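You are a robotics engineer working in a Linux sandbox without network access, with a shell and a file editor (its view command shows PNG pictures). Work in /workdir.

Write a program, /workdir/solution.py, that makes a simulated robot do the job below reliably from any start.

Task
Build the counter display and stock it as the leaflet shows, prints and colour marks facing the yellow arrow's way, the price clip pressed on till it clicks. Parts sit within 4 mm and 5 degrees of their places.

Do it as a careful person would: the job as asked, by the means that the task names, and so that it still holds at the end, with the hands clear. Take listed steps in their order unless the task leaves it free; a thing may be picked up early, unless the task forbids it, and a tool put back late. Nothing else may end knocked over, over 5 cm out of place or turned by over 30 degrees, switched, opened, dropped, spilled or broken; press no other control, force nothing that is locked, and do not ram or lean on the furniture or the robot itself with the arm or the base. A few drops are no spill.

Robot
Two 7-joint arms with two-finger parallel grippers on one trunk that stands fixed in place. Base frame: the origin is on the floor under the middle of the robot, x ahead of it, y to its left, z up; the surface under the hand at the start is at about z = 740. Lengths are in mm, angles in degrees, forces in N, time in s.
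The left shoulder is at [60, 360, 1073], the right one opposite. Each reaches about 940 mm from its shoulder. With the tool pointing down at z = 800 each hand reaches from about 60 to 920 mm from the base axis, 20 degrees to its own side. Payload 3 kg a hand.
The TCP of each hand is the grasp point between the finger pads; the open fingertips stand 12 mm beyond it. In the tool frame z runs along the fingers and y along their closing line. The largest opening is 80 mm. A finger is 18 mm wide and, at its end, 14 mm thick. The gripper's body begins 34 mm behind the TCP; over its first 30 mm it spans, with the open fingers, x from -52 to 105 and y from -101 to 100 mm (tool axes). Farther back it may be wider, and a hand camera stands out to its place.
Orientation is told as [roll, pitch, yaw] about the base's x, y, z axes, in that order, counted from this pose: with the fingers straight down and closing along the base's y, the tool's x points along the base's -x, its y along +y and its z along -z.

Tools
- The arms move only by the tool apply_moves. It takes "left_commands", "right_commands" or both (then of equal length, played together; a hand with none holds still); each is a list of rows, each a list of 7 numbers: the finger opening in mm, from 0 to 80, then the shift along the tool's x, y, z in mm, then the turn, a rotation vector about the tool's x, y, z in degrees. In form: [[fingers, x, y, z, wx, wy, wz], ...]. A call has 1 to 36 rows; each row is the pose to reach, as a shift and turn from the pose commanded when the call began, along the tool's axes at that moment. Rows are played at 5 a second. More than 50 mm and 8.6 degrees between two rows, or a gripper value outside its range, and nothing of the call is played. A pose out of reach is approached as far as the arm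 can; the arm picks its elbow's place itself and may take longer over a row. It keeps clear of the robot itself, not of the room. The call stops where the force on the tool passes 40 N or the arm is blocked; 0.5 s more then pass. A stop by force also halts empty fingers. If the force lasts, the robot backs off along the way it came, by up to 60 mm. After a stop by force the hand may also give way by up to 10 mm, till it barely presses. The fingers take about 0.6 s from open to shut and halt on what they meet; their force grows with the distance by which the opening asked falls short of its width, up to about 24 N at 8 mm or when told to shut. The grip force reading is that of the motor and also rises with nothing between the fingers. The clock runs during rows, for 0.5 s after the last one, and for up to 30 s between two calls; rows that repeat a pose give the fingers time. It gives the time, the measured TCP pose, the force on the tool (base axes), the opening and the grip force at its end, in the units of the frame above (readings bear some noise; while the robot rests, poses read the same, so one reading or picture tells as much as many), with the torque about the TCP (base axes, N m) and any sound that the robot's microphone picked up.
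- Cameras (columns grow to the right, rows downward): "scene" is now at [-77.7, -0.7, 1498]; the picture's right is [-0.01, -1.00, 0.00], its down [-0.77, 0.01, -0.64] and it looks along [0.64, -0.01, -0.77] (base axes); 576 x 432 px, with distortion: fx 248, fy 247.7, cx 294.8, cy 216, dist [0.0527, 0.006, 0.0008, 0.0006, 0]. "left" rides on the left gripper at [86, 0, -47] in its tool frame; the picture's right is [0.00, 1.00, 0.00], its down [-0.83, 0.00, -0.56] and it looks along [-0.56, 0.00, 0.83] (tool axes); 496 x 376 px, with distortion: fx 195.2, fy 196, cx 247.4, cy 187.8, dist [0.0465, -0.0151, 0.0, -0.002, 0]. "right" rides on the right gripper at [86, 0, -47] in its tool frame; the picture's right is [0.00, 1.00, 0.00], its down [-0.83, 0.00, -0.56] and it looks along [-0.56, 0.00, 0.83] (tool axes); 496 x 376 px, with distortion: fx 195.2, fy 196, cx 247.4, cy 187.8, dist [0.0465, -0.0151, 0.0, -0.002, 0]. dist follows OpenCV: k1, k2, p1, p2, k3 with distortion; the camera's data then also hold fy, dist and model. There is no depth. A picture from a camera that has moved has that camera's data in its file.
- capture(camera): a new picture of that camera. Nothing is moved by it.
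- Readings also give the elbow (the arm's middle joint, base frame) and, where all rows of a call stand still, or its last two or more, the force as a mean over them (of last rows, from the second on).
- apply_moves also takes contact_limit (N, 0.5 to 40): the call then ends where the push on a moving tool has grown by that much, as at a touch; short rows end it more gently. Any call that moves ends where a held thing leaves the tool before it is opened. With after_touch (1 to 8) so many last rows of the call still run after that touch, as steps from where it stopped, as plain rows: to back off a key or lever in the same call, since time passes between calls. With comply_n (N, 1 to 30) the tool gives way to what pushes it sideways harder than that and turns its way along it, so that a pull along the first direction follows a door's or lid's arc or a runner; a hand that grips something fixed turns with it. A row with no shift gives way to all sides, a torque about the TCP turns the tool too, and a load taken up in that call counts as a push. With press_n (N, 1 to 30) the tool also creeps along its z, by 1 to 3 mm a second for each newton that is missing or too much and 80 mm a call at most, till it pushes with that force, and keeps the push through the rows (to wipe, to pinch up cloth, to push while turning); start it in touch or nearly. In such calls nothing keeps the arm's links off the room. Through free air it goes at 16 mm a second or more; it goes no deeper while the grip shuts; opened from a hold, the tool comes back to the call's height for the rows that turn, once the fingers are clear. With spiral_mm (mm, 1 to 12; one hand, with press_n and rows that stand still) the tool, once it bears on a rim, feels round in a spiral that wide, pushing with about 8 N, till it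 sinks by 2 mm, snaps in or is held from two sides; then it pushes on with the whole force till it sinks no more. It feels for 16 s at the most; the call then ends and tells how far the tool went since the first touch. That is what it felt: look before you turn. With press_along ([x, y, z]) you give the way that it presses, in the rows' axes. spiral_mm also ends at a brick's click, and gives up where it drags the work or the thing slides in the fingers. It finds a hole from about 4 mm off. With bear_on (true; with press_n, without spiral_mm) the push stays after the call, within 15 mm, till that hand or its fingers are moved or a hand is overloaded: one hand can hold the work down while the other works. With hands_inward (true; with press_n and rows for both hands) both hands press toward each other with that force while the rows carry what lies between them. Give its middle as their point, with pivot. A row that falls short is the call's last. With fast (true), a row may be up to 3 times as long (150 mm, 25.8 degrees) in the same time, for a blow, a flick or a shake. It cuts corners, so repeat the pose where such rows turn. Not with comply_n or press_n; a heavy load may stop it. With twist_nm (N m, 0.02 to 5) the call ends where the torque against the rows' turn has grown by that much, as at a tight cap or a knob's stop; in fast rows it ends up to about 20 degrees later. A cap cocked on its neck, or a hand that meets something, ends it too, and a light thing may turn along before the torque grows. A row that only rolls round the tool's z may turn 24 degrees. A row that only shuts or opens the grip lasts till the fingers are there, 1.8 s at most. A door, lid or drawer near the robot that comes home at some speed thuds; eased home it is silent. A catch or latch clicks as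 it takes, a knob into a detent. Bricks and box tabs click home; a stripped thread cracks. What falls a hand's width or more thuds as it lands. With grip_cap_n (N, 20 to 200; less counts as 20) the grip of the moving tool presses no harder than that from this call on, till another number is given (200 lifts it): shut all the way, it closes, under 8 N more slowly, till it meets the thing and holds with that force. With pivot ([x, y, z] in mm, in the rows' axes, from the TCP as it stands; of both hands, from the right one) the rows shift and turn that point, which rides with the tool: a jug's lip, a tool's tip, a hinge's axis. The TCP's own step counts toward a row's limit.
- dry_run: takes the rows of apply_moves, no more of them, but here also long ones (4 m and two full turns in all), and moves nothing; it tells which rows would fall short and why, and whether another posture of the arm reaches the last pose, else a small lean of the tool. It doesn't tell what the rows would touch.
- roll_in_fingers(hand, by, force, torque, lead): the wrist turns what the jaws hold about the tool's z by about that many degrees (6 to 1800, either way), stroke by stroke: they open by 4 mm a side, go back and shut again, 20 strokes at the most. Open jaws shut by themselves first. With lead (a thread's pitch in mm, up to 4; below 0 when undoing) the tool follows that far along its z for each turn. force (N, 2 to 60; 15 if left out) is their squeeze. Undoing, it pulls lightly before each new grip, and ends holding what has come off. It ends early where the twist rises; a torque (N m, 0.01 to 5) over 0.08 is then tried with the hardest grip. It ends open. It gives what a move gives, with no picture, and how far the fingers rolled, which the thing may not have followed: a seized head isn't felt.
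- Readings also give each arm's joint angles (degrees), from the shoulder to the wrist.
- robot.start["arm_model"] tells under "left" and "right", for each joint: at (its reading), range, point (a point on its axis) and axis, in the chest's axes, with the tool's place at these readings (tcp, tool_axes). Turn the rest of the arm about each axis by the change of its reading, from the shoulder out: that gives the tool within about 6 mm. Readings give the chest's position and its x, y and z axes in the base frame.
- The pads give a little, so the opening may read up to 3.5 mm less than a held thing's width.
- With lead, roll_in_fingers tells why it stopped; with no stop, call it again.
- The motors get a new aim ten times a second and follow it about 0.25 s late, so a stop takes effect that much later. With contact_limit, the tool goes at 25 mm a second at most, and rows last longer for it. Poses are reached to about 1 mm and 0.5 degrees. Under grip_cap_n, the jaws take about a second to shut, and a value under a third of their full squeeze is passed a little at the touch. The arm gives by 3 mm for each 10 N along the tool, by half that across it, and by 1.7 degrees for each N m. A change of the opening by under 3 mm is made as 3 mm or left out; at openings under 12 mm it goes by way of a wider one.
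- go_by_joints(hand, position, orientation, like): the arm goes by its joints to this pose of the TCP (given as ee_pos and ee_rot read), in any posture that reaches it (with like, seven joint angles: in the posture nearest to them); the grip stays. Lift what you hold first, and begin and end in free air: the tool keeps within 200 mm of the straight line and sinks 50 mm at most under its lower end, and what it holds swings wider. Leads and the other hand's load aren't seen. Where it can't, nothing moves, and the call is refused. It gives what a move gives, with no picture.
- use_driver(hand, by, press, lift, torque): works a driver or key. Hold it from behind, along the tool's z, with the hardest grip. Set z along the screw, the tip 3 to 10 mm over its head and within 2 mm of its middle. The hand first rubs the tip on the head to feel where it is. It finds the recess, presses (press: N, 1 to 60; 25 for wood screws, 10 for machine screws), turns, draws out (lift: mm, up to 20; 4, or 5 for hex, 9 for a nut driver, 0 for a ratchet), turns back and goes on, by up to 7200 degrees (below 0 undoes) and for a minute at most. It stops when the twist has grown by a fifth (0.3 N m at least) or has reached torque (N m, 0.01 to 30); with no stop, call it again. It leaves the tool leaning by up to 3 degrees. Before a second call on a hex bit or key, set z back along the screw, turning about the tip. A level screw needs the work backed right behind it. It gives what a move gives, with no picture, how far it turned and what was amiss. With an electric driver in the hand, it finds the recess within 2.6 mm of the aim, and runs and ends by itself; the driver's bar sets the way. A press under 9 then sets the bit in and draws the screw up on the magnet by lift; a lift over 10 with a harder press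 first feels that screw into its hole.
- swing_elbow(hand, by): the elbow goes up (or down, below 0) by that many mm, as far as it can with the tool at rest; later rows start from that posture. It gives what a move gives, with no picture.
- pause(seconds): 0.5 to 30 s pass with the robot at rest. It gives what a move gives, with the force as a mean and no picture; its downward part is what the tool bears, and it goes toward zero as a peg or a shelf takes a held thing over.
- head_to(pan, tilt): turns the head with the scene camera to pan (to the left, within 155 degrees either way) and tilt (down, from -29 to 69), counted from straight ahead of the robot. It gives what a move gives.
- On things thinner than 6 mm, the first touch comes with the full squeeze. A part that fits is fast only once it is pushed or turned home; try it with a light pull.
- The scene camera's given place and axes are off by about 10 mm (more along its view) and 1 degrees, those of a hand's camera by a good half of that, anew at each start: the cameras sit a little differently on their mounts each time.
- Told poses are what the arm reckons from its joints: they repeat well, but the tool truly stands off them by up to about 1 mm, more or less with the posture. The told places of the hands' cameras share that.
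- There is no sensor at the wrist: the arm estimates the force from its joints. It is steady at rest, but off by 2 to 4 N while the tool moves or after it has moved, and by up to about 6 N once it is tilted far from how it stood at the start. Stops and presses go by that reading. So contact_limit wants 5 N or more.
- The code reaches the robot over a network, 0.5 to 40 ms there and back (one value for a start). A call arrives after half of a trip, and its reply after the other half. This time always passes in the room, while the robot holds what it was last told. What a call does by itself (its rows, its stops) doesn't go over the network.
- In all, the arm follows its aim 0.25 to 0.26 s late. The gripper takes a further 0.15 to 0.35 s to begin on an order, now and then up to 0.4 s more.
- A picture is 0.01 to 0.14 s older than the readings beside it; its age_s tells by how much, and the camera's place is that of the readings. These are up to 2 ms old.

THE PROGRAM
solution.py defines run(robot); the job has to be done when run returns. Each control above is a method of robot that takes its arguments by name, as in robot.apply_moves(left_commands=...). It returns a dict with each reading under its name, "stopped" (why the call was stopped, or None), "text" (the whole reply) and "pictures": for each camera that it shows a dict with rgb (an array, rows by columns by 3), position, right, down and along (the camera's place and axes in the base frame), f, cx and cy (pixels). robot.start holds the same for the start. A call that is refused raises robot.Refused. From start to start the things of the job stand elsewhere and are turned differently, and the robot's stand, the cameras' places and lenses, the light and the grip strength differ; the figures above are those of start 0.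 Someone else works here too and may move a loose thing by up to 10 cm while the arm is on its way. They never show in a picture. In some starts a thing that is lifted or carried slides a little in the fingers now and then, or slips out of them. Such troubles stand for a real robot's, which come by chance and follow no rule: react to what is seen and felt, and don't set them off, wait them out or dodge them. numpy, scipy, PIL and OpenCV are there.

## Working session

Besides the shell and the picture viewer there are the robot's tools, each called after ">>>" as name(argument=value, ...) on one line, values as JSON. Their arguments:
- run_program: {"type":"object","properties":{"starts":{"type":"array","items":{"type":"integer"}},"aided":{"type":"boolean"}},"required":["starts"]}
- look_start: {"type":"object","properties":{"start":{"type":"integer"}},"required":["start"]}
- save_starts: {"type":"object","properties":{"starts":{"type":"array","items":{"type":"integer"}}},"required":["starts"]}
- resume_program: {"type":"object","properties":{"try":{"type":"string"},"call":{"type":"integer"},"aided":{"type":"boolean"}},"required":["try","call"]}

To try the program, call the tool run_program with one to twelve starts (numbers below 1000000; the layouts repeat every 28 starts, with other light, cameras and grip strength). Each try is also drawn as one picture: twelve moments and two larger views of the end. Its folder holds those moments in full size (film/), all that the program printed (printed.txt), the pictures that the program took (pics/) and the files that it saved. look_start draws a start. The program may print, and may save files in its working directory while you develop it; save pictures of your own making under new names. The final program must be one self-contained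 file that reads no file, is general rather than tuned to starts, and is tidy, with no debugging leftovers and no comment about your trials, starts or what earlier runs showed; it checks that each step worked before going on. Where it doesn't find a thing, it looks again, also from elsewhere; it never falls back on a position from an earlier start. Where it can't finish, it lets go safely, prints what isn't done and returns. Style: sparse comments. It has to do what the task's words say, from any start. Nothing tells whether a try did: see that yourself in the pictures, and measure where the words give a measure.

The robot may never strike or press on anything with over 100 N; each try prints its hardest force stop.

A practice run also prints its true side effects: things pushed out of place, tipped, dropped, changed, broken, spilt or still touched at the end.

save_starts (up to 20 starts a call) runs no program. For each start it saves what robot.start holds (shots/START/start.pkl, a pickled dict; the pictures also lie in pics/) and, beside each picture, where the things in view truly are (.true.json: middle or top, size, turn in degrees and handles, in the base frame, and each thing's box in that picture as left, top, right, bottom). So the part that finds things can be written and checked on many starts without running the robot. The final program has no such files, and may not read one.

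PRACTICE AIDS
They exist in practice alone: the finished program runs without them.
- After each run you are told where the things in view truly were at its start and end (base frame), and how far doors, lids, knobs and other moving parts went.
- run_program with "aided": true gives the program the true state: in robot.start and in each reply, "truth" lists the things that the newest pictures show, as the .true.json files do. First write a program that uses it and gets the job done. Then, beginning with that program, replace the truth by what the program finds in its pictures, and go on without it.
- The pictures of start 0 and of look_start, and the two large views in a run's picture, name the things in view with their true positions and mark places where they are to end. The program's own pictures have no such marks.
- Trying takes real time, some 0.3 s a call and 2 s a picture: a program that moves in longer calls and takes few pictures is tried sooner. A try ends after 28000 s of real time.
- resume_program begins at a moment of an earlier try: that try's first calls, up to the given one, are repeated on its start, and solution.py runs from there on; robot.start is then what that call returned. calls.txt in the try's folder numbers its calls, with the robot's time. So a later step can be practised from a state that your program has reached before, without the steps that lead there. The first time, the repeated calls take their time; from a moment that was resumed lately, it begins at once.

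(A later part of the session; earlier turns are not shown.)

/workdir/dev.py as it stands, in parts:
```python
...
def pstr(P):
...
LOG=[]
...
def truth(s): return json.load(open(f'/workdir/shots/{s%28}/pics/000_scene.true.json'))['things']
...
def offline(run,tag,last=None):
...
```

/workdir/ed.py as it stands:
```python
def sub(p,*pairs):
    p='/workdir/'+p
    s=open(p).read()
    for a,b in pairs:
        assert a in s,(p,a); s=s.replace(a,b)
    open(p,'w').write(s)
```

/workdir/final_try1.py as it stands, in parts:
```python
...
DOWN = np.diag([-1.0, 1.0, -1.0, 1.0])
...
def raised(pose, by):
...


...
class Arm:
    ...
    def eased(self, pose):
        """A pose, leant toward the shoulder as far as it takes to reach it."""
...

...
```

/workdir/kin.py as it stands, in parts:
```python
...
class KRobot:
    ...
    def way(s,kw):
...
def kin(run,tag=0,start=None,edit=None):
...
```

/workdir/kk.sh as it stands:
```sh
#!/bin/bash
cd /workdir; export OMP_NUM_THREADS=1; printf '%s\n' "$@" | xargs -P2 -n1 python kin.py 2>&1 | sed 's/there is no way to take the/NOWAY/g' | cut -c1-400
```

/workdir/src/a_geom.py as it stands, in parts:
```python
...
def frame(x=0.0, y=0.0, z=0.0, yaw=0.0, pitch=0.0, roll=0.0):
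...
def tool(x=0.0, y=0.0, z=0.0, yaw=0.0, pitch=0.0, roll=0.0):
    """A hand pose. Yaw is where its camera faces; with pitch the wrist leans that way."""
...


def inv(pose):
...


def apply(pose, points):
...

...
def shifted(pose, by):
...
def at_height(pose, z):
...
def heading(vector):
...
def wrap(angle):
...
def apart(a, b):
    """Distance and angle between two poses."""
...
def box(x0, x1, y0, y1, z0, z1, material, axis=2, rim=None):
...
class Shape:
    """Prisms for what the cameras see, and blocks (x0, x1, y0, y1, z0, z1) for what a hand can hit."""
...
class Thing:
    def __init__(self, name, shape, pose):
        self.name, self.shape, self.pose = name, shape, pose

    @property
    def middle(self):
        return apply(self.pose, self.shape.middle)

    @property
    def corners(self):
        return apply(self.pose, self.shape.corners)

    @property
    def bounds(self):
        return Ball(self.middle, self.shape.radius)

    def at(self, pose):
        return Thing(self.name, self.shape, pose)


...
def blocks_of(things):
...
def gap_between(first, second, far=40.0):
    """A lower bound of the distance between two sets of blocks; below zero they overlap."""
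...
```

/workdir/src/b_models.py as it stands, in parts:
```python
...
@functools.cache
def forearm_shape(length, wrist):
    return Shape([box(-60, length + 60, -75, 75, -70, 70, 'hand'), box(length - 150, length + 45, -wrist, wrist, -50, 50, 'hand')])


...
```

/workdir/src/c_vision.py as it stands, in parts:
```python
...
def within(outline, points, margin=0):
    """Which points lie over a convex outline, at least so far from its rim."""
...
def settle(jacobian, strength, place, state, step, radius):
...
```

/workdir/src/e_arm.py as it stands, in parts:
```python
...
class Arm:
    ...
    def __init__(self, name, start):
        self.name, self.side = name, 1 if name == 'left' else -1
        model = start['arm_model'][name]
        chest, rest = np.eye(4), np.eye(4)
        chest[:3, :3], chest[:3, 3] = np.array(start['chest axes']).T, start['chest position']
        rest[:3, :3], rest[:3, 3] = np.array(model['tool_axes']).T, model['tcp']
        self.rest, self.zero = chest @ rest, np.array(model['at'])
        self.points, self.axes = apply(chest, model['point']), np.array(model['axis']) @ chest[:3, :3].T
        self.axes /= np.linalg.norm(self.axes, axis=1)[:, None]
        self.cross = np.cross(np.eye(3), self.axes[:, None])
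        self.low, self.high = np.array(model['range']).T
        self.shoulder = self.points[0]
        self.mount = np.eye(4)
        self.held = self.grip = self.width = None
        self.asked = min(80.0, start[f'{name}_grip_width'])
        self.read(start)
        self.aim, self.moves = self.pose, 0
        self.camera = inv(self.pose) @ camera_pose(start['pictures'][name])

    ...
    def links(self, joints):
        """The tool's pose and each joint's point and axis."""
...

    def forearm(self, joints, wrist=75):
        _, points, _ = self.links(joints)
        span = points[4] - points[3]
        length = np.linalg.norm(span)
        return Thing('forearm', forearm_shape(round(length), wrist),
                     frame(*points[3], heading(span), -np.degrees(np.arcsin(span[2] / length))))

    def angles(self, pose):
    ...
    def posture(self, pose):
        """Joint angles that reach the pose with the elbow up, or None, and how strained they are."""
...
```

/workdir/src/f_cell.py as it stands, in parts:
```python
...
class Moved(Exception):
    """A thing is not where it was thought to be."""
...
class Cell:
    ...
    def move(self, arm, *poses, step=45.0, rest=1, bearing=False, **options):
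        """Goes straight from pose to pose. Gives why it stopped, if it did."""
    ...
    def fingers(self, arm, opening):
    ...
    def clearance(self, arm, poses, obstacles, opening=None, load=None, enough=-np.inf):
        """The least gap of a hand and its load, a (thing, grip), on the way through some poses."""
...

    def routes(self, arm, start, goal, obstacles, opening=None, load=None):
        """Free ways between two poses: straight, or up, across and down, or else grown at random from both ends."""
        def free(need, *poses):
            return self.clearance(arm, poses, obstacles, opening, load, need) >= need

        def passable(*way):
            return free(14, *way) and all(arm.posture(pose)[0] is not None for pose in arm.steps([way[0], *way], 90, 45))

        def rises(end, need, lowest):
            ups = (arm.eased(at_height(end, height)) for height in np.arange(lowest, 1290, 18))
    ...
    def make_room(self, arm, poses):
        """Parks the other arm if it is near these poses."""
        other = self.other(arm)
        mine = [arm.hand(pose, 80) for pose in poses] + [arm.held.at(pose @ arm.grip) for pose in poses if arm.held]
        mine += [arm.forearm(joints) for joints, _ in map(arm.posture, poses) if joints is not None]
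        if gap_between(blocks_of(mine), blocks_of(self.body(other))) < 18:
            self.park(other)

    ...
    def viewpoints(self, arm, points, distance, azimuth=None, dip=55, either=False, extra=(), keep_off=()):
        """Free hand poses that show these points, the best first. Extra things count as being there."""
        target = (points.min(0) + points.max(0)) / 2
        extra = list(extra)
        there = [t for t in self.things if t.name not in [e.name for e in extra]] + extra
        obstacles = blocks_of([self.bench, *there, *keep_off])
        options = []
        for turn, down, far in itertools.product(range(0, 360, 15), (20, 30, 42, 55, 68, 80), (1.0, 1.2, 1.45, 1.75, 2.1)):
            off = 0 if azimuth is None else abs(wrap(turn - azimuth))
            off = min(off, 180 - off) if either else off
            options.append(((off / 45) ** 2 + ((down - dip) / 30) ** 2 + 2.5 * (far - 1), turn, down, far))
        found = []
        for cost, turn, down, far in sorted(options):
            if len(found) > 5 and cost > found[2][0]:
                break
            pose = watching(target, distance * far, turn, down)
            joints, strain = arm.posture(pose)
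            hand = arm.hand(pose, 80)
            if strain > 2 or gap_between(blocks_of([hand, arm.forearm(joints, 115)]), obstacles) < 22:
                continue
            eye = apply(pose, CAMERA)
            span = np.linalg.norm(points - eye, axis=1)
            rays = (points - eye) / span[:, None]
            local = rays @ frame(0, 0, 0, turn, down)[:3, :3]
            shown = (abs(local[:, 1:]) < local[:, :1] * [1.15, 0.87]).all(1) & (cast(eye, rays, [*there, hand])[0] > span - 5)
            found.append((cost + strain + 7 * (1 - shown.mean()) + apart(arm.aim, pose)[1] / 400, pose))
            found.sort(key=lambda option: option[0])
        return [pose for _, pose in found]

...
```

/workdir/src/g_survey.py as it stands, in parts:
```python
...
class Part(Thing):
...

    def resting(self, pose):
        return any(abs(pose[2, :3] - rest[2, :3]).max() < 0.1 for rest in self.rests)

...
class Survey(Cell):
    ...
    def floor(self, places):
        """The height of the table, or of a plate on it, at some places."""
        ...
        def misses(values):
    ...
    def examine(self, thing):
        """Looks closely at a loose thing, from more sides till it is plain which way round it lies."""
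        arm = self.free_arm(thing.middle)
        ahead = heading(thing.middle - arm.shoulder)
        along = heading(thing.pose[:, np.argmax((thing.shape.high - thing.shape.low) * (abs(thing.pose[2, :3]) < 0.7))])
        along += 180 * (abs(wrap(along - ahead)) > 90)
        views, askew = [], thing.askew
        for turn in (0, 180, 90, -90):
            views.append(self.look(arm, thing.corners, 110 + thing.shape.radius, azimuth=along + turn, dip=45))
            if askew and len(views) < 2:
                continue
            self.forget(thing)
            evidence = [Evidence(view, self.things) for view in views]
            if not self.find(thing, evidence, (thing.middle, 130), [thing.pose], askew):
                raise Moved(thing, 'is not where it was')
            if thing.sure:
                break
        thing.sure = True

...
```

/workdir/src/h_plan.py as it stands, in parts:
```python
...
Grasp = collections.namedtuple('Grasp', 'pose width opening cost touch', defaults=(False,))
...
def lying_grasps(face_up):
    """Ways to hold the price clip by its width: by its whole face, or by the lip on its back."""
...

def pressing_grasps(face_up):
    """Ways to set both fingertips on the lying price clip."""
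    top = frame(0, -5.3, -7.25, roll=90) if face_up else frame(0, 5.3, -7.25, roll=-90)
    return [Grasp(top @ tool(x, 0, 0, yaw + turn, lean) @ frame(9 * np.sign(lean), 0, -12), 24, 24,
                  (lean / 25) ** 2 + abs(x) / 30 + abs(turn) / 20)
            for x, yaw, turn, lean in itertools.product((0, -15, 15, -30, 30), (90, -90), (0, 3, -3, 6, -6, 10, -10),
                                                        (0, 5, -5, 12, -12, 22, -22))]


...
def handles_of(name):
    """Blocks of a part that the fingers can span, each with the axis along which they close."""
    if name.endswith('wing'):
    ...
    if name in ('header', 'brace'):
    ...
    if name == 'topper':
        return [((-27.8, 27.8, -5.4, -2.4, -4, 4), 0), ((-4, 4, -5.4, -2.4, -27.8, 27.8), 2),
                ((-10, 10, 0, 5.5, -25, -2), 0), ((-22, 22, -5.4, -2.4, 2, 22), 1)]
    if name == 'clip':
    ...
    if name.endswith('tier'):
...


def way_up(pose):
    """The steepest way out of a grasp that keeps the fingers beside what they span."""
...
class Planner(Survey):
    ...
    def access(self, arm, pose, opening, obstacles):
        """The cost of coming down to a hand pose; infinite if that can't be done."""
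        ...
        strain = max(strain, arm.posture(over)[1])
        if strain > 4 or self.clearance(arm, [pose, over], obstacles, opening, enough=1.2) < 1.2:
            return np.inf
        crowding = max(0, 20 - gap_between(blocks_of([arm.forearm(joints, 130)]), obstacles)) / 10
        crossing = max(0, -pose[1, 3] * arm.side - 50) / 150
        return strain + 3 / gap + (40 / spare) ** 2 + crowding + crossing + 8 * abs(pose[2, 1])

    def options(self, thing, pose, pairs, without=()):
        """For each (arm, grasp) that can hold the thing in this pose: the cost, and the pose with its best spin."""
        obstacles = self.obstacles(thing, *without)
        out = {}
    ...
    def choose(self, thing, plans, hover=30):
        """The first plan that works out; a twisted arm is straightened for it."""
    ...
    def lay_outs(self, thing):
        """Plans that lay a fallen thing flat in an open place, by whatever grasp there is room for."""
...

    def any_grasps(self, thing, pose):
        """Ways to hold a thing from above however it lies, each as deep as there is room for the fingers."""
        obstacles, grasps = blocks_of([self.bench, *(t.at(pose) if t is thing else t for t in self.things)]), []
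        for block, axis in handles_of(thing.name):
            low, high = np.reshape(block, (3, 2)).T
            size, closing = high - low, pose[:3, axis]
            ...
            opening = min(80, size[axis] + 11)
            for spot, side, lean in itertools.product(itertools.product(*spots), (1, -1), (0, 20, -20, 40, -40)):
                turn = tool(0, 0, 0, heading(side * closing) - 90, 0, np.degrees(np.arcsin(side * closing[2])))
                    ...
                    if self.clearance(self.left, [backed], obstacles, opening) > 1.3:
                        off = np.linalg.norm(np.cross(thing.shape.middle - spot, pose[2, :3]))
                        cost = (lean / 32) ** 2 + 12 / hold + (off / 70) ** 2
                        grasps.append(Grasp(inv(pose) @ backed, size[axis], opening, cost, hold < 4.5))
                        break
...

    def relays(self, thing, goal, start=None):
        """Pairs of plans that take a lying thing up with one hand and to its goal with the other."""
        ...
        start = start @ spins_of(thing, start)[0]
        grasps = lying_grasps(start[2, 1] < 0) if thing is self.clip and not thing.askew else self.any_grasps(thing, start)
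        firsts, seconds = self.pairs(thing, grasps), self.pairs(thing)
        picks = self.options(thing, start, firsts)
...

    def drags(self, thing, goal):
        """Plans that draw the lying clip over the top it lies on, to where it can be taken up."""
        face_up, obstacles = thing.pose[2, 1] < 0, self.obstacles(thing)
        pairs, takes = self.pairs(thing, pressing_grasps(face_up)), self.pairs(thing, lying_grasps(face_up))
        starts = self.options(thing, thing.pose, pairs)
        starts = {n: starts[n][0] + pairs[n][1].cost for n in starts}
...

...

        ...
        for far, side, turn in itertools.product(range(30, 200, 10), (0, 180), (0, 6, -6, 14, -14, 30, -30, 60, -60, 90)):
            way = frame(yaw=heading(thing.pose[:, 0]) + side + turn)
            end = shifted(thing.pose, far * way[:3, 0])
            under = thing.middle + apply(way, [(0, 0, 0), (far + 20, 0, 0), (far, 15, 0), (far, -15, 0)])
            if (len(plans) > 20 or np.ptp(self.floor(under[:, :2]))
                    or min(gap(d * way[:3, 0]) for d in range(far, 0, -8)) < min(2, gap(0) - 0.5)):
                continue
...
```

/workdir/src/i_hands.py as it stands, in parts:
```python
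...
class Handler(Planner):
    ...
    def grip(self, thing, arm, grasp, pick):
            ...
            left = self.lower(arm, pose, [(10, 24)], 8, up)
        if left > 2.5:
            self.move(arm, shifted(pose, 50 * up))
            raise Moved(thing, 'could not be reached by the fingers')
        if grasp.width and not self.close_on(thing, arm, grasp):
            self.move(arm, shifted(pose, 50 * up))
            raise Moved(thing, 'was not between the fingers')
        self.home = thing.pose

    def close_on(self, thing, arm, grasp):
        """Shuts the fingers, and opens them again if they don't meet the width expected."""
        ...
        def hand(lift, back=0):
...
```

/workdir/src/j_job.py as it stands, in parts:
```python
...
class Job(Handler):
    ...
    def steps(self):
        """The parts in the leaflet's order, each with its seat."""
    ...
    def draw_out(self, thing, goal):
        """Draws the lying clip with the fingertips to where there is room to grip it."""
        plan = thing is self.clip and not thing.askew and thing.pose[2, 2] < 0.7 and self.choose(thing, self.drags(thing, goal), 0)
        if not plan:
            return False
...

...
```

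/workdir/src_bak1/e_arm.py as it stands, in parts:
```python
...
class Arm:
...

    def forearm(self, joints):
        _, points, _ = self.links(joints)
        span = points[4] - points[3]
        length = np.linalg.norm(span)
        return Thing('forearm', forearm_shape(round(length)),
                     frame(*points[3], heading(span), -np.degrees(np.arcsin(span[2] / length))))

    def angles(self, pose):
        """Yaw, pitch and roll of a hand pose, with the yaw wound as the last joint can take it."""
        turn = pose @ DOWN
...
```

View /workdir/v/a.png

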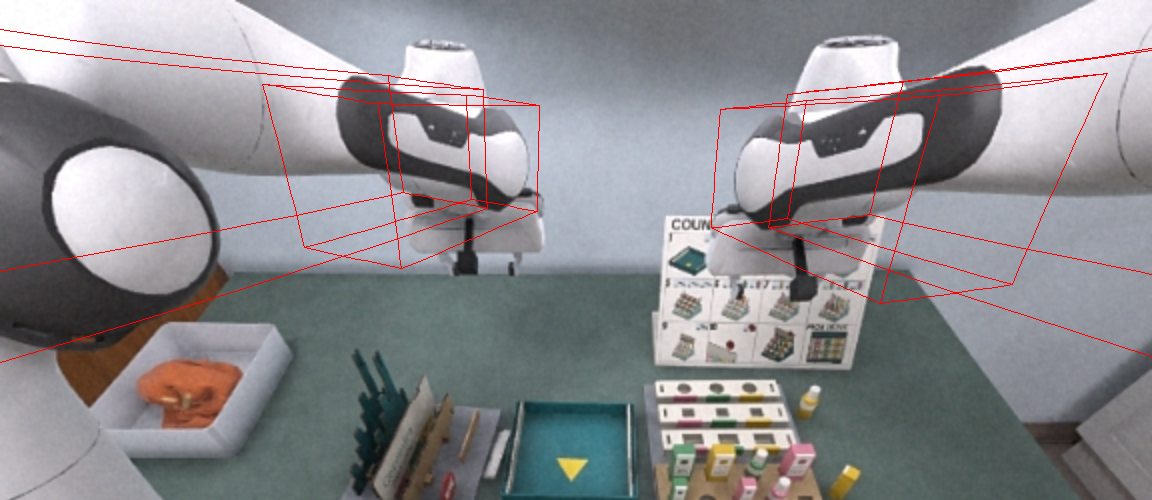

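```bash
cd /workdir && python - <<'E'
from ed import sub
sub('src/b_models.py',('''def forearm_shape(length, wrist):
    return Shape([box(-60, length + 60, -75, 75, -70, 70, 'hand'), box(length - 150, length + 45, -wrist, wrist, -50, 50, 'hand')])
''','''def forearm_shape():
    """From the elbow to the wrist's middle, with the bracket on its inner side."""
    return Shape([box(-455, -230, -75, 75, -70, 70, 'hand'), box(-230, 55, -62, 62, -62, 62, 'hand'),
                  box(-230, 55, 40, 132, -55, 55, 'hand')])
'''))
sub('src/e_arm.py',('''    def forearm(self, joints, wrist=75):
        _, points, _ = self.links(joints)
        span = points[4] - points[3]
        length = np.linalg.norm(span)
        return Thing('forearm', forearm_shape(round(length), wrist),
                     frame(*points[3], heading(span), -np.degrees(np.arcsin(span[2] / length))))
''','''    def forearm(self, joints):
        _, points, axes = self.links(joints)
        along = points[4] - points[3]
        across = np.cross(axes[5], along) * self.side
        turn = np.c_[along, np.cross(across, along), across]
        pose = frame(*points[4])
        pose[:3, :3] = turn / np.linalg.norm(turn, axis=0)
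        return Thing('forearm', forearm_shape(), pose)
'''))
sub('src/f_cell.py',('arm.forearm(joints, 115)','arm.forearm(joints)'),
('''        def passable(*way):
            return free(14, *way) and all(arm.posture(pose)[0] is not None for pose in arm.steps([way[0], *way], 90, 45))
''','''        def passable(*way):
            postures = (arm.posture(pose)[0] for pose in arm.steps([way[0], *way], 70, 35))
            return free(14, *way) and all(joints is not None and self.elbow_room(arm, joints) > 5 for joints in postures)
'''),
('''    def routes(self, arm''','''    def elbow_room(self, arm, joints):
        return gap_between(blocks_of([arm.forearm(joints)]), self.obstacles(arm.held))

    def routes(self, arm'''))
sub('src/h_plan.py',('''        if strain > 4 or self.clearance(arm, [pose, over], obstacles, opening, enough=1.2) < 1.2:
            return np.inf
        crowding = max(0, 20 - gap_between(blocks_of([arm.forearm(joints, 130)]), obstacles)) / 10
        crossing = max(0, -pose[1, 3] * arm.side - 50) / 150
        return strain + 3 / gap + (40 / spare) ** 2 + crowding + crossing + 8 * abs(pose[2, 1])
''','''        if strain > 4 or self.clearance(arm, [pose, over], obstacles, opening, enough=1.2) < 1.2:
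            return np.inf
        room = gap_between(blocks_of([arm.forearm(joints)]), obstacles)
        if room < -3:
            return np.inf
        crossing = max(0, -pose[1, 3] * arm.side - 50) / 150
        failed = sum(6 * (apart(pose, miss)[0] < 12 and apart(pose, miss)[1] < 20) for miss in arm.misses)
        return strain + 3 / gap + (40 / spare) ** 2 + max(0, 30 - room) / 10 + crossing + failed + 8 * abs(pose[2, 1])
'''),
('''def pressing_grasps(face_up):
    """Ways to set both fingertips on the lying price clip."""
    top = frame(0, -5.3, -7.25, roll=90) if face_up else frame(0, 5.3, -7.25, roll=-90)
    return [Grasp(top @ tool(x, 0, 0, yaw + turn, lean) @ frame(9 * np.sign(lean), 0, -12), 24, 24,
                  (lean / 25) ** 2 + abs(x) / 30 + abs(turn) / 20)
            for x, yaw, turn, lean in itertools.product((0, -15, 15, -30, 30), (90, -90), (0, 3, -3, 6, -6, 10, -10),
                                                        (0, 5, -5, 12, -12, 22, -22))]
''','''def pressing_grasps(thing):
    """Ways to set both fingertips on a lying thing, one behind the other along its length."""
    middle = apply(thing.pose, [0, 0, -7.25]) if thing.name == 'clip' else thing.middle
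    top = inv(thing.pose) @ frame(*middle[:2], thing.corners[:, 2].max(), thing.bearing)
    turns = range(-75, 91, 15) if thing.name == 'topper' else (0, 3, -3, 6, -6, 10, -10)
    xs = [x for x in (0, -15, 15, -30, 30) if abs(x) < thing.shape.radius - 26]
    return [Grasp(top @ tool(x, 0, 0, yaw + turn, lean) @ frame(9 * np.sign(lean), 0, -12), 24, 24,
                  (lean / 25) ** 2 + abs(x) / 30 + min(abs(turn), 10) / 20)
            for x, yaw, turn, lean in itertools.product(xs, (90, -90), turns, (0, 5, -5, 12, -12, 22, -22))]
'''),
('''    """Blocks of a part that the fingers can span, each with the axis along which they close."""''','''    """Blocks of a part that the fingers can span, each with the axis along which they close, some with a turn."""'''),
('''        return [((-27.8, 27.8, -5.4, -2.4, -4, 4), 0), ((-4, 4, -5.4, -2.4, -27.8, 27.8), 2),
                ((-10, 10, 0, 5.5, -25, -2), 0), ((-22, 22, -5.4, -2.4, 2, 22), 1)]''','''        return [*(((-27.8, 27.8, -5.4, -2.4, -4, 4), 0, 0, pitch) for pitch in range(0, 180, 15)),
                ((-10, 10, 0, 5.5, -25, -2), 0), ((-22, 22, -5.4, -2.4, 2, 22), 1)]'''),
('''    def any_grasps(self, thing, pose):
        """Ways to hold a thing from above however it lies, each as deep as there is room for the fingers."""
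        obstacles, grasps = blocks_of([self.bench, *(t.at(pose) if t is thing else t for t in self.things)]), []
        for block, axis in handles_of(thing.name):
            low, high''','''    def any_grasps(self, thing, lie, around=None):
        """Ways to hold a thing from above however it lies, each as deep as there is room for the fingers."""
        around = around or [self.bench, *(t for t in self.things if t is not thing)]
        obstacles, grasps = blocks_of([*around, thing.at(lie)]), []
        for block, axis, *turned in handles_of(thing.name):
            pose = lie @ frame(0, 0, 0, *turned)
            low, high'''),
('''                        off = np.linalg.norm(np.cross(thing.shape.middle - spot, pose[2, :3]))
                        cost = (lean / 32) ** 2 + 12 / hold + (off / 70) ** 2
                        grasps.append(Grasp(inv(pose) @ backed''','''                        off = np.hypot(*(apply(lie, thing.shape.middle) - hand[:3, 3])[:2])
                        cost = (lean / 32) ** 2 + 12 / hold + (off / 70) ** 2
                        grasps.append(Grasp(inv(lie) @ backed'''),
('''    def relays(self''','''    def first_grasps(self, thing, pose, around=None):
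        if thing is self.clip and not thing.askew:
            return lying_grasps(pose[2, 1] < 0)
        return self.any_grasps(thing, pose, around)

    def relays(self'''),
('''        grasps = lying_grasps(start[2, 1] < 0) if thing is self.clip and not thing.askew else self.any_grasps(thing, start)
        firsts, seconds = self.pairs(thing, grasps), self.pairs(thing)''','''        firsts, seconds = self.pairs(thing, self.first_grasps(thing, start)), self.pairs(thing)'''),
('''        """Plans that draw the lying clip over the top it lies on, to where it can be taken up."""
        face_up, obstacles = thing.pose[2, 1] < 0, self.obstacles(thing)
        pairs, takes = self.pairs(thing, pressing_grasps(face_up)), self.pairs(thing, lying_grasps(face_up))
''','''        """Plans that draw a lying thing over the top it lies on, to where it can be taken up."""
        obstacles = self.obstacles(thing)
        level = self.bench.at(at_height(self.bench.pose, self.floor(thing.middle[None, :2])[0]))
        pairs, takes = self.pairs(thing, pressing_grasps(thing)), self.pairs(thing, self.first_grasps(thing, thing.pose, [level]))
'''),
('''            way = frame(yaw=heading(thing.pose[:, 0]) + side + turn)''','''            way = frame(yaw=thing.bearing + side + turn)'''),
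('''            if (len(plans) > 20 or np.ptp(self.floor(under[:, :2]))
''','''            if (len(plans) > 20 or np.ptp(self.floor(under[:, :2])) or not within(self.table, under).all()
'''))
sub('src/g_survey.py',('''    def resting(self, pose):''','''    @property
    def bearing(self):
        """The heading of its longest axis that lies about level."""
        return heading(self.pose[:, np.argmax((self.shape.high - self.shape.low) * (abs(self.pose[2, :3]) < 0.7))])

    def resting(self, pose):'''),
('''        ahead = heading(thing.middle - arm.shoulder)
        along = heading(thing.pose[:, np.argmax((thing.shape.high - thing.shape.low) * (abs(thing.pose[2, :3]) < 0.7))])
        along += 180 * (abs(wrap(along - ahead)) > 90)
''','''        along = thing.bearing + 180 * (abs(wrap(thing.bearing - heading(thing.middle - arm.shoulder))) > 90)
'''))
sub('src/e_arm.py',('''        self.held = self.grip = self.width = None
''','''        self.held = self.grip = self.width = None
        self.misses = []
'''))
sub('src/i_hands.py',('''        if left > 2.5:
            self.move(arm, shifted(pose, 50 * up))
            raise Moved(thing, 'could not be reached by the fingers')
        if grasp.width and not self.close_on(thing, arm, grasp):
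            self.move(arm, shifted(pose, 50 * up))
            raise Moved(thing, 'was not between the fingers')
''','''        if left > 2.5 or (grasp.width and not self.close_on(thing, arm, grasp)):
            arm.misses.append(pose)
            self.move(arm, shifted(pose, 50 * up))
            raise Moved(thing, 'could not be reached by the fingers' if left > 2.5 else 'was not between the fingers')
'''))
sub('src/j_job.py',('''        """Draws the lying clip with the fingertips to where there is room to grip it."""
        plan = thing is self.clip and not thing.askew and thing.pose[2, 2] < 0.7 and self.choose(thing, self.drags(thing, goal), 0)
''','''        """Draws a thing that lies flat with the fingertips to where there is room to grip it."""
        flat = abs(thing.pose[2, :2]).max() > 0.97 and not thing.round and not thing.host
        plan = flat and self.choose(thing, self.drags(thing, goal), 0)
'''))
E
grep -n "def topper_shape" -A8 src/b_models.py; grep -n "^def frame" -A10 src/a_geom.py; cat > t35.py <<'E'
from kin import *
import sys
for tag,st in((109,9),(117,17)):
    J=kin('034_start10',tag,st); print([l[:90] for l in LOG if 'plan' in l][:5])
E
python t35.py
```

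```text
55:def topper_shape(r=27.8, face=-5.4, thick=3.0, back=5.5, w=10.0, roof=-2.0, under=-7.0, foot=-25.0, lip=3.0):
56-    return Shape([Prism(circle(0, 0, r, 32), 1, face, face + thick, 'red'),
57-                  box(-w, w, face + thick, back, under, roof, 'red'), box(-w, w, back - lip, back, foot, under, 'red'),
58-                  decal(rectangle(-18, 18, -10, 10), 1, face, 'letters')],
59-                 [(-r, r, face, face + thick, -14, 14), (-14, 14, face, face + thick, -r, r),
60-                  (-21, 21, face, face + thick, -21, 21), (-w, w, face, back, foot, roof)])
61-
62-
63-def clip_shape(w=55.0, face=-5.3, back=5.3, plate=3.1, lip=3.1, roof=3.0, drop=23.0, short=14.5):
25:def frame(x=0.0, y=0.0, z=0.0, yaw=0.0, pitch=0.0, roll=0.0):
26-    cr, cp, cy = np.cos(np.radians([roll, pitch, yaw]))
27-    sr, sp, sy = np.sin(np.radians([roll, pitch, yaw]))
28-    return np.array([[cy * cp, cy * sp * sr - sy * cr, cy * sp * cr + sy * sr, x],
29-                     [sy * cp, sy * sp * sr + cy * cr, sy * sp * cr - cy * sr, y],
30-                     [-sp, cp * sr, cp * cr, z],
31-                     [0.0, 0.0, 0.0, 1.0]])
32-
33-
34-DOWN = np.diag([-1.0, 1.0, -1.0, 1.0])
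35-
034_start10 r5+r4 l3 l2 l1 r4 r5 r10+r3 l3 r4 35s
['  plan yellow cream right 4.9 (0.0 -25.1 42.0 | yaw 180.00 p 0.00 r -90.00) of 21', '  plan yellow cream right 3.7 (0.0 -4.0 10.0 | yaw 0.00 p -90.00 r 90.00) of 8', '  plan pink serum left 3.0 (0.0 0.0 70.5 | yaw 0.00 p 0.00 r 0.00) of 36', '  plan green serum left 2.0 (0.0 0.0 70.5 | yaw 0.00 p 9.00 r 0.00) of 36', '  plan yellow serum left 1.4 (0.0 0.0 70.5 | yaw 0.00 p 9.00 r 0.00) of 34']
034_start10 !!topper:there is no way to take the topper(fetch<install) 1s
[]
```

```bash
cd /workdir && cat > t35.py <<'E'
from dev import *
J=offline('034_start10',117); t,seat=list(J.steps())[17]; print(pstr(t.pose),t.pose[2,:3],t.corners[:,2].min(),t.corners[:,2].max(),pstr(J.base.pose))
G=J.any_grasps(t,t.pose); print(len(G),len(J.pairs(t,G)),len(J.options(t,t.pose,J.pairs(t,G))))
level=J.bench; G=J.any_grasps(t,t.pose,[level]); print(len(G))
for g in G[:60]:
    H=t.pose@g.pose; hb=blocks_of([J.left.hand(H,g.opening)]); print(pstr(H@DOWN),round(g.cost,1),[(o.name,round(gp)) for o in J.things if o is not t and (gp:=gap_between(hb,blocks_of([o])))<2])
E
python t35.py | cut -c1-170 | awk 'NR<4 || NR%3==0'
```

```text
(360.3 291.6 745.6 | yaw -129.38 p 6.32 r -105.92) [-0.11 -0.96 -0.27] 739.730859524554 759.0016659869087 (393.4 141.6 740.0 | yaw -92.52 p 0.00 r 0.00)
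0 0 0
24
(360.2 289.7 759.8 | yaw -39.38 p 0.00 r 6.32) 3.0 [('base', -17), ('near wing', -19), ('lip balm tier', -21), ('serum tier', -30), ('pink lip balm', -9), ('pink serum', 
(358.8 292.9 757.8 | yaw 125.45 p 19.99 r -2.18) 2.2 [('base', -8), ('rack', -3), ('near wing', -15), ('cream tier', -5), ('lip balm tier', -13), ('serum tier', -16), ('p
(360.7 290.4 755.4 | yaw -53.80 p 0.00 r 2.05) 1.4 [('base', -10), ('rack', -4), ('near wing', -19), ('cream tier', -4), ('lip balm tier', -18), ('serum tier', -25), ('pi
(365.2 284.1 758.6 | yaw -52.08 p 39.97 r 2.68) 5.6 [('base', -19), ('brace', -28), ('header', -86), ('near wing', -46), ('cream tier', -68), ('lip balm tier', -38), ('se
(362.4 287.8 757.8 | yaw 111.00 p -19.98 r 2.50) 2.9 [('base', -8), ('header', -25), ('near wing', -25), ('cream tier', -32), ('lip balm tier', -23), ('serum tier', -29),
(362.4 287.8 757.8 | yaw -69.00 p 19.98 r -2.50) 2.9 [('base', -8), ('header', -25), ('near wing', -25), ('cream tier', -32), ('lip balm tier', -23), ('serum tier', -28),
(362.1 290.7 759.8 | yaw 97.42 p 0.00 r 6.60) 3.0 [('header', -8), ('near wing', -10), ('cream tier', -12), ('lip balm tier', -6), ('serum tier', -32), ('pink serum', -26
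(361.7 295.3 762.0 | yaw -80.18 p -19.86 r -7.02) 6.2 [('serum tier', -4)]
```

```bash
cd /workdir && python - <<'E'
from ed import sub
sub('src/h_plan.py',('(1, -1), (0, 20, -20, 40, -40)):','(1, -1), (0, 15, -15, 28, -28, 42, -42)):'))
sub('src/j_job.py',('.max() > 0.97 and','.max() > 0.95 and'))
E
cat > t35.py <<'E'
from kin import *
import sys
for tag,st in ((117,17),):
    J=kin('034_start10',tag,st); print([l[:90] for l in LOG if 'plan' in l][:5])
E
python t35.py; ls -d runs/0[23]*/state_0.pkl | cut -d/ -f2 | awk -F'start' '{k=$2%28; a[k]=$0} END{for(k in a) printf "%s ", a[k]}' > layouts.txt; cat layouts.txt
```

```text
034_start10 !!topper:there is no way to take the topper(fetch<install) 2s
[]
030_start28 030_start29 026_start2 028_start3 030_start32 034_start5 030_start34 028_start7 029_start8 030_start37 034_start10 030_start11 029_start12 029_start13 028_start14 029_start15 029_start16 025_start17 033_start18 033_start19 033_start20 033_start21 033_start22 028_start23 033_start24 033_start25 034_start26 034_start27 
```

```bash
cd /workdir && cat > t35.py <<'E'
from dev import *
J=offline('034_start10',117); t,seat=list(J.steps())[17]
G=J.any_grasps(t,t.pose); print(len(G),len(J.pairs(t,G)),len(J.options(t,t.pose,J.pairs(t,G))))
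for g in G: print(pstr(t.pose@g.pose@DOWN),g.cost,[J.access(a,t.pose@g.pose,g.opening,J.obstacles(t)) for a in J.arms])
G=J.any_grasps(t,t.pose,[J.bench]); print(len(G))
for g in G:
    H=t.pose@g.pose; hb=blocks_of([J.left.hand(H,g.opening)]); L=[(o.name,round(gp)) for o in J.things if o is not t and (gp:=gap_between(hb,blocks_of([o])))<2]
    if len(L)<4: print(pstr(H@DOWN),round(g.cost,1),L)
P=J.pairs(t,pressing_grasps(t)); print(len(P),len(J.options(t,t.pose,P)))
ob=J.obstacles(t)
for d in range(0,140,20): print(d,[round(gap_between(blocks_of([t.at(shifted(t.pose,np.array([s*d,0,4.])))]),ob),1) for s in(-1,1)],J.floor(np.array([t.middle[:2]+[-d,0]])))
E
python t35.py | cut -c1-170
```

```text
0 0 0
32
(355.9 296.8 758.3 | yaw 124.35 p 41.97 r -2.76) 4.6 [('base', -5), ('rack', -21), ('near wing', -1)]
(358.2 298.1 758.3 | yaw 113.97 p 41.96 r 3.16) 4.6 [('rack', -13)]
(359.4 295.3 758.6 | yaw -66.90 p -27.97 r -2.66) 3.0 [('rack', -14)]
(361.8 293.8 760.9 | yaw 99.19 p 14.90 r 6.83) 3.8 [('near wing', -2), ('serum tier', -19), ('pink serum', -28)]
(361.8 293.8 760.9 | yaw -80.81 p -14.90 r -6.83) 3.8 [('near wing', -1), ('serum tier', -11)]
336 0
0 [np.float64(-0.6), np.float64(-0.6)] [740.]
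20 [np.float64(-1.5), np.float64(0.3)] [740.]
40 [np.float64(-2.4), np.float64(1.1)] [740.]
60 [np.float64(-3.3), np.float64(2.0)] [740.]
80 [np.float64(-2.4), np.float64(2.8)] [740.]
100 [np.float64(-3.3), np.float64(2.8)] [740.]
120 [np.float64(1.5), np.float64(2.8)] [740.]
```

```bash
cd /workdir && python - <<'E'
from ed import sub
sub('src/h_plan.py',('(0, 5, -5, 12, -12, 22, -22))]','(0, 5, -5, 12, -12, 22, -22, 35, -35))]'))
E
cat > t35.py <<'E'
from kin import *
J=kin('034_start10',117,17); print([l[:90] for l in LOG if 'plan' in l][:5])
E
python t35.py; timeout 570 ./kk.sh $(cat layouts.txt | cut -d' ' -f1-14)
```

```text
034_start10 !!topper:there is no way to take the topper(fetch<install) 2s
[]
030_start29 l4 l2 l1 Hl7+l5 r2 r0 r22+r1 r2 l2 l2 r4 r2 r3 l7 l3 r5+r2 l2 l2 63s
030_start28 r10+r6 l1 l0 Hl6+l5 r2 r0 r22+r1 r2 r1 r1 r2 r1 r1 l3 l2 r3 l2 l2 66s
026_start2 r11 l2 l0 Hl7+l5 r2 r1 l22+l1 l2 l1 l1 l2 l2 l1 l5 l3 l5 l2 l2 59s
028_start3 l6+l4 l2 l1 Hl7+l5 r2 r1 r22+r1 r3 l1 l2 l3 r2 l2 l5 l3 r8 l2 r2 73s
030_start32 !!clip:NOWAY clip(fetch<install) l1 l0 Hl6+l5 r2 r1 r22+r1 r1 r0 r1 r2 r1 !!yellow serum:notseen(look_for<fetch<install) l2 l2 l3 l1 l1 56s
034_start5 Hl3+l1 l1 l1 Hl6+l5 r2 r0 r22+r1 r1 r0 r0 r1 r1 r0 r2 r1 r4 l1 r2 60s
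030_start34 Hl8+l6 l1 l0 l6 r2 r0 r22+r1 r3 r1 r1 r1 r1 r1 r2 r2 r4 l1 l6+l2 42s
028_start7 Hl15+r3?u l2 l0 l6 r2 r1 l22+l1 l4 l1 l2 l4 l3 l2 l7+r2 l5 r5+r2 l3 l7+r3 57s
029_start8 Hl5+l1 l2 l0 l5 r2 r3 r22+r1 r6 r1 r1 r2 r1 r1 l3 l2 r2 l1 l1 41s
030_start37 Hr15+l6 l4 l1 l7 r2 r1 r22+l1 l3 l2 l2 r4 r2 l2 l4+r1 l4 l10 l3 l4 42s
030_start11 Hr7+l2 l2 l1 r5 r2 r1 r22+r1 r0 l2 l3 r3 r2 l3 l7 l4 r5 r2 r2 41s
034_start10 r11+l6 l1 l1 Hl11+l10+Hl8+l5 r2 r1 l22+l1 l3 l1 l1 l3 l2 l1 l9 l5 r9+r3 l3 r4 89s
029_start12 Hl7+l1 l1 l0 l5 r2 r1 r22+r1 r6 r1 r1 r2 r1 r1 l3 l2 l4 l1 l2 42s
029_start13 l4+l3 l1 l0 Hl6+l5 r2 r0 r22+r1 r0 r1 r1 r1 r1 r1 l3 l2 r1 l0 l1 61s
```

```bash
cd /workdir && timeout 575 ./kk.sh $(cat layouts.txt | cut -d' ' -f15-28)
```

```text
028_start14 Hl12+l4 l1 l1 l6 r2 r2 r22+r1 r2 r1 r2 l3 r2 r6 l3 l4+l2 r3 l2 l2 43s
029_start15 l5+l3 l5 l1 Hl7+l5 r2 r1 r22+l1 r6 l1 l2 l4 r2 !!yellow serum:notseen(look_for<fetch<install) l9 r7+r3 r6+r1 l2 l6 68s
029_start16 l8+l3 l1 l0 Hl6+l5 r2 r0 r22+r1 r2 r1 r1 r2 r1 r2 l3 l2 r6 l1 l2 61s
025_start17 l10+l4 l1 l0 Hl6+l5 r2 r0 r22+r1 r2 r1 r1 r2 r1 r2 l3 l2 r2 l2 l2 58s
033_start18 l6+l3 l2 l1 Hl6+l4 r2 r0 r22+r1 r4 r2 l2 r2 r1 r2 l6 l4 l4+r1 l2 l7 62s
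033_start19 Hl6+l2 l1 l0 l5 r2 r1 l22+l1 r4 l1 r1 l2 r1 l1 l4 l2 r2 l1 l2 42s
033_start21 l5+l4 l1 l0 Hl7+l5 r2 r1 r22+r1 r1 l1 l1 l3 r2 l1 l5 l3 r2 l2 l2 75s
033_start20 r6 l1 l1 Hl7+l5 r2 r21+r1 r23+r1 r3 l1 l2 r5 l3 l2 r6+r3 l3 !!yellow lip balm:NOWAY yellow lip balm(fetch<install) l2 r2 95s
033_start22 Hl3+l1 l2 l0 l4 r2 r1 r23+l2 r2 l3 l1 r2 r2 l1 r2 r2 r2 l1 l9+l5 50s
028_start23 Hl17+l5 l2 l1 l6 r2 r1 l2 l4 r1 l2 l3 l3 r2 l5 l3 r5 l3 r3 46s
033_start24 Hr7+l2 l2 l1 l5 r2 r1 r22+r1 r2 l2 l3 r3 r2 r3 l6 l6 r4 r2 r2 45s
033_start25 Hr8+l2 l2 l1 l5 r2 r0 r22+r1 r1 l2 l2 r3 r2 l2 l7 l3 r4 l2 l2 45s
034_start27 Hr7+l1 l2 l1 l4 r2 r0 r22+r1 r2 r1 r1 r2 r1 r5 l4 l3 r6 l2 r6 42s
034_start26 l4+l4 l1 l0 Hl5+l5 r2 r1 r22+r2 r2 l1 r1 r2 r1 r1 l2 r3 r4 l0 l1 70s
```

```bash
cd /workdir && python an.py 030_start32 033_start20 | cut -c1-330; grep -E "plan" runs/030_start32/log.txt | head -3;  grep -E "plan.*lip balm" runs/033_start20/log.txt; python why.py 033_start20 15 15;  python why.py 030_start32 0 0 | head -3
```

```text
##### 030_start32
  0 clip @48 | MOVED the clip is not where it was
  6 cream tier @360 | set down cream tier left -0.1
  50 inspect @715 | DONE t1119; NOTE inspect []
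##### 033_start20
  0 clip @50 | slid -9 -6 -8 -1 -0 -0 0.34; slid -0 -0 5 0 0 -1 0.63; slid 7 -0 4 -0 0 -0 0.73; left 3.2
  5 serum tier @232 | set down serum tier left 0.1
  6 cream tier @282 | set down cream tier left 0.5
  13 pink lip balm @496 | set down pink lip balm left 1.7; rechk -4 -4 0 0 0 -0 0.79
  50 inspect @689 | DONE t1131; sits 1 1 1 4 0 1; NOTE inspect []
  plan clip left 6.9 (15.8 18.0 -15.1 | -140.1 -82.2 50.3) of 3
  plan clip left 5.1 (15.8 18.0 -15.1 | -140.1 -82.2 50.3) of 6
  plan clip left 3.5 (-46.0 12.7 -7.2 | 15.0 0.0 -90.0) of 8
  plan lip balm tier right 2.0 (0.0 0.0 23.5 | 180.0 0.0 0.0) of 20
  plan pink lip balm left 4.3 (0.0 0.0 61.0 | 90.0 9.0 0.0) of 9
  plan pink lip balm right 1.4 (0.0 0.0 61.0 | 90.0 -18.0 0.0) of 16
  plan green lip balm left 3.1 (0.0 0.0 61.0 | 90.0 -18.0 0.0) of 11
  plan yellow lip balm right 12.8 (0.0 6.2 32.5 | -90.0 -50.0 -0.0) of 5
yellow lip balm (236.4 -435.5 751.0 | yaw -2.00 p 0.00 r 90.00) -> (367.5 -34.9 785.6 | yaw -92.54 p -0.00 r 0.24)
  pick ('l', 90) {'xbench': 6}
  pick ('l', -90) {'xbench': 4, 'ik': 2}
  pick ('r', 90) {'xbench': 6}
  pick ('r', -90) {'xbench': 4, 'OK': 2}
  place ('l', 90) {'xyellow': 15, 'OK': 5, 'ik': 6}
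  place ('l', -90) {'xyellow': 14, 'OK': 8, 'xcream ': 4}
  place ('l', 0) {'xyellow': 14, 'xcream ': 8, 'xpink l': 4}
  place ('l', 180) {'xyellow': 14, 'xcream ': 10, 'xgreen ': 2}
  place ('r', 90) {'xyellow': 15, 'OK': 5, 'ik': 6}
  place ('r', -90) {'xyellow': 14, 'OK': 8, 'xcream ': 4}
  place ('r', 0) {'xyellow': 14, 'xcream ': 8, 'xpink l': 4}
  place ('r', 180) {'xyellow': 14, 'xcream ': 10, 'xgreen ': 2}
[]
clip (430.9 402.0 754.4 | yaw -175.12 p 0.00 r 90.00) -> (434.5 76.0 779.0 | yaw -91.86 p 0.00 r 0.00)
  place ('l', 0) {'OK': 20, 'xbase': 13}
  place ('l', 180) {'OK': 20, 'xbase': 11, 'xgreen ': 1, 'xtray': 1}
```

```bash
cd /workdir && grep -E "found clip|search clip" runs/030_start32/log.txt | head; python -c "
from dev import *
print([(t['name'],t['centre']) for t in truth(4) if 'clip' in t['name']])"; cat > t35.py <<'E'
from dev import *
J=offline('033_start20',15); t,seat=list(J.steps())[15]; goal=seat.goal()
G=J.any_grasps(t,t.pose); P=J.pairs(t,G); O=J.options(t,t.pose,P); print(len(G),len(P),len(O))
for n in sorted(O,key=lambda n:O[n][0])[:8]: print(P[n][0].name,pstr(t.pose@P[n][1].pose@DOWN),round(O[n][0],1),round(P[n][1].cost,1))
R=J.relays(t,goal); print([round(r[0].cost,1) for r in R])
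S=J.pairs(t); O2=J.options(t,goal,S)
for n in sorted(O2,key=lambda n:O2[n][0])[:8]: print('place',S[n][0].name,pstr(goal@S[n][1].pose@DOWN),round(O2[n][0],1),round(S[n][1].cost,1))
print(len(J.lay_outs(t)))
J0=offline('033_start20',0); print(pstr(J0.part['yellow lip balm'].pose), [(x['name'],x['centre'],x['size']) for x in truth(20) if 'lip balm c' in x['name']])
E
python t35.py | cut -c1-300
```

```text
  search clip [(23, 0.64), (22, 0.28), (4, 0.19), (0, 0.0)]
  found clip 24 -0.01 0.64 (430.9 402.0 754.4 | -175.1 0.0 90.0)
  search clip [(0, 0.41), (0, 0.36), (0, 0.21), (0, 0.2)]
  search clip [(838, 0.63), (365, 0.53), (185, 0.38), (96, 0.28)]
  found clip 839 0.16 0.63 (553.9 320.4 754.4 | -172.1 0.0 90.0)
  search clip [(403, 0.59), (175, 0.44), (42, 0.44), (23, 0.29)]
  found clip 403 0.01 0.59 (551.9 320.2 754.4 | -172.1 0.0 90.0)
  search clip [(835, 0.63), (493, 0.51), (0, 0.02), (0, 0.0)]
  found clip 836 0.04 0.63 (551.8 320.2 754.4 | -172.0 0.0 90.0)
  search clip [(1532, 0.61), (498, 0.43), (12, 0.23), (5, 0.25)]
[]
56 112 5
right (240.5 -471.7 757.1 | yaw -2.00 p 42.00 r -0.00) 2.5 2.4
right (234.0 -502.9 757.1 | yaw -92.00 p 42.00 r 0.00) 2.7 2.5
right (234.6 -485.6 757.1 | yaw -92.00 p 42.00 r 0.00) 3.1 2.4
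right (235.2 -468.3 757.1 | yaw -92.00 p 42.00 r 0.00) 3.6 2.4
right (235.8 -451.0 757.1 | yaw -92.00 p 42.00 r 0.00) 4.2 2.5
[np.float64(12.8), np.float64(13.0), np.float64(13.9), np.float64(14.2), np.float64(14.2), np.float64(14.3), np.float64(14.5), np.float64(14.7)]
place left (367.2 -34.9 853.1 | yaw -2.54 p -18.24 r -0.00) 0.7 1.7
place left (367.2 -34.9 853.1 | yaw -2.54 p -9.24 r -0.00) 0.8 1.6
place left (367.2 -34.9 853.1 | yaw 177.46 p 30.24 r 0.00) 0.9 3.0
place left (367.3 -34.9 846.6 | yaw 177.46 p 30.24 r 0.00) 1.0 1.4
place left (367.3 -34.9 846.6 | yaw -2.54 p -18.24 r -0.00) 1.0 0.1
place right (367.2 -34.9 853.1 | yaw -2.54 p -9.24 r -0.00) 1.0 1.6
place left (361.4 -34.6 853.5 | yaw 177.46 p 40.24 r 0.00) 1.1 3.8
place left (364.0 -34.7 850.4 | yaw 177.46 p 40.24 r 0.00) 1.1 3.1
169
(236.4 -435.5 751.0 | yaw -2.00 p 0.00 r 90.00) [('lip balm carton', [268.0, -260.0, 785.0], [22.0, 22.0, 72.0]), ('lip balm carton', [268.0, -148.0, 785.0], [22.0, 22.0, 72.0])]
```

```bash
cd /workdir && cat > t35.py <<'E'
from kin import *
J=offline('033_start20',15); t,seat=list(J.steps())[15]; goal=seat.goal()
for a in J.arms: a.settle(tool(430,570*a.side,1140)); a.aim=a.pose; a.joints=a.posture(a.aim)[0]
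R=J.relays(t,goal)
for r in R[:3]:
    p=r[0]; a=p.arm; pick=p.pick@p.grasp.pose; over=shifted(pick,50*way_up(pick))
    there=next(J.routes(a,a.aim,over,J.around(a),p.grasp.opening),None)
    on=next(J.routes(a,raised(pick,10),raised(p.place@p.grasp.pose,40),J.around(a,t),p.grasp.width,(t,inv(p.grasp.pose))),None)
    print(pstr(pick@DOWN),there and len(there),on and len(on),a.posture(pick),J.elbow_room(a,a.posture(pick)[0]))
    for h in range(760,1200,50):
        e=a.eased(at_height(pick,h)); print(h,a.posture(e)[1],end=';')
    print()
J=kin('033_start20',15); print(LOG[:30])
E
python t35.py | cut -c1-600
```

```text
(235.2 -468.3 757.1 | yaw -92.00 p 42.00 r 0.00) 1 3 (array([-50.12,  16.15,   3.25, 163.88,  44.28,  41.37,   0.97]), 1.465169046697484) 40.0
760 1.5014461153960523;810 2.153832343749847;860 2.596444659397719;910 2.53456873019237;960 2.029545458742672;1010 1.3725528076481266;1060 0.8203302930254598;1110 0.4542135314479515;1160 0.2488721547630143;
(235.2 -468.3 757.1 | yaw -92.00 p 42.00 r 0.00) 1 3 (array([-50.12,  16.15,   3.25, 163.88,  44.28,  41.37,   0.97]), 1.465169046697484) 40.0
760 1.5014461153960523;810 2.153832343749847;860 2.596444659397719;910 2.53456873019237;960 2.029545458742672;1010 1.3725528076481266;1060 0.8203302930254598;1110 0.4542135314479515;1160 0.2488721547630143;
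(235.8 -451.0 757.1 | yaw -92.00 p 42.00 r 0.00) 1 3 (array([-46.43,  15.61,   2.91, 165.53,  48.75,  40.68,  -0.49]), 1.7612040033824308) 40.0
760 1.8088465767124353;810 2.7457229167968915;860 inf;910 inf;960 2.6201094574238972;1010 1.7539824001322555;1060 1.0334711302272235;1110 0.5630408994371843;1160 0.3027882278738885;
033_start20 !!yellow lip balm:there is no way to take the yellow lip balm(fetch<install) l3 r2 35s
['#dry short', '#dry short', '#dry short', '#dry short', '#dry short', '#dry short', '#dry short', '#dry short', '#dry short', '#dry short', '#dry short', '#dry short', '#dry short', '#dry short', '#dry short', '#dry short', '#dry short', '#dry short', '#dry short', '#dry short', '#dry short', '#dry short', '#dry short', '#dry short', '#dry short', '#dry short', '#dry short', '#dry short', '#dry short', '#dry short']
```

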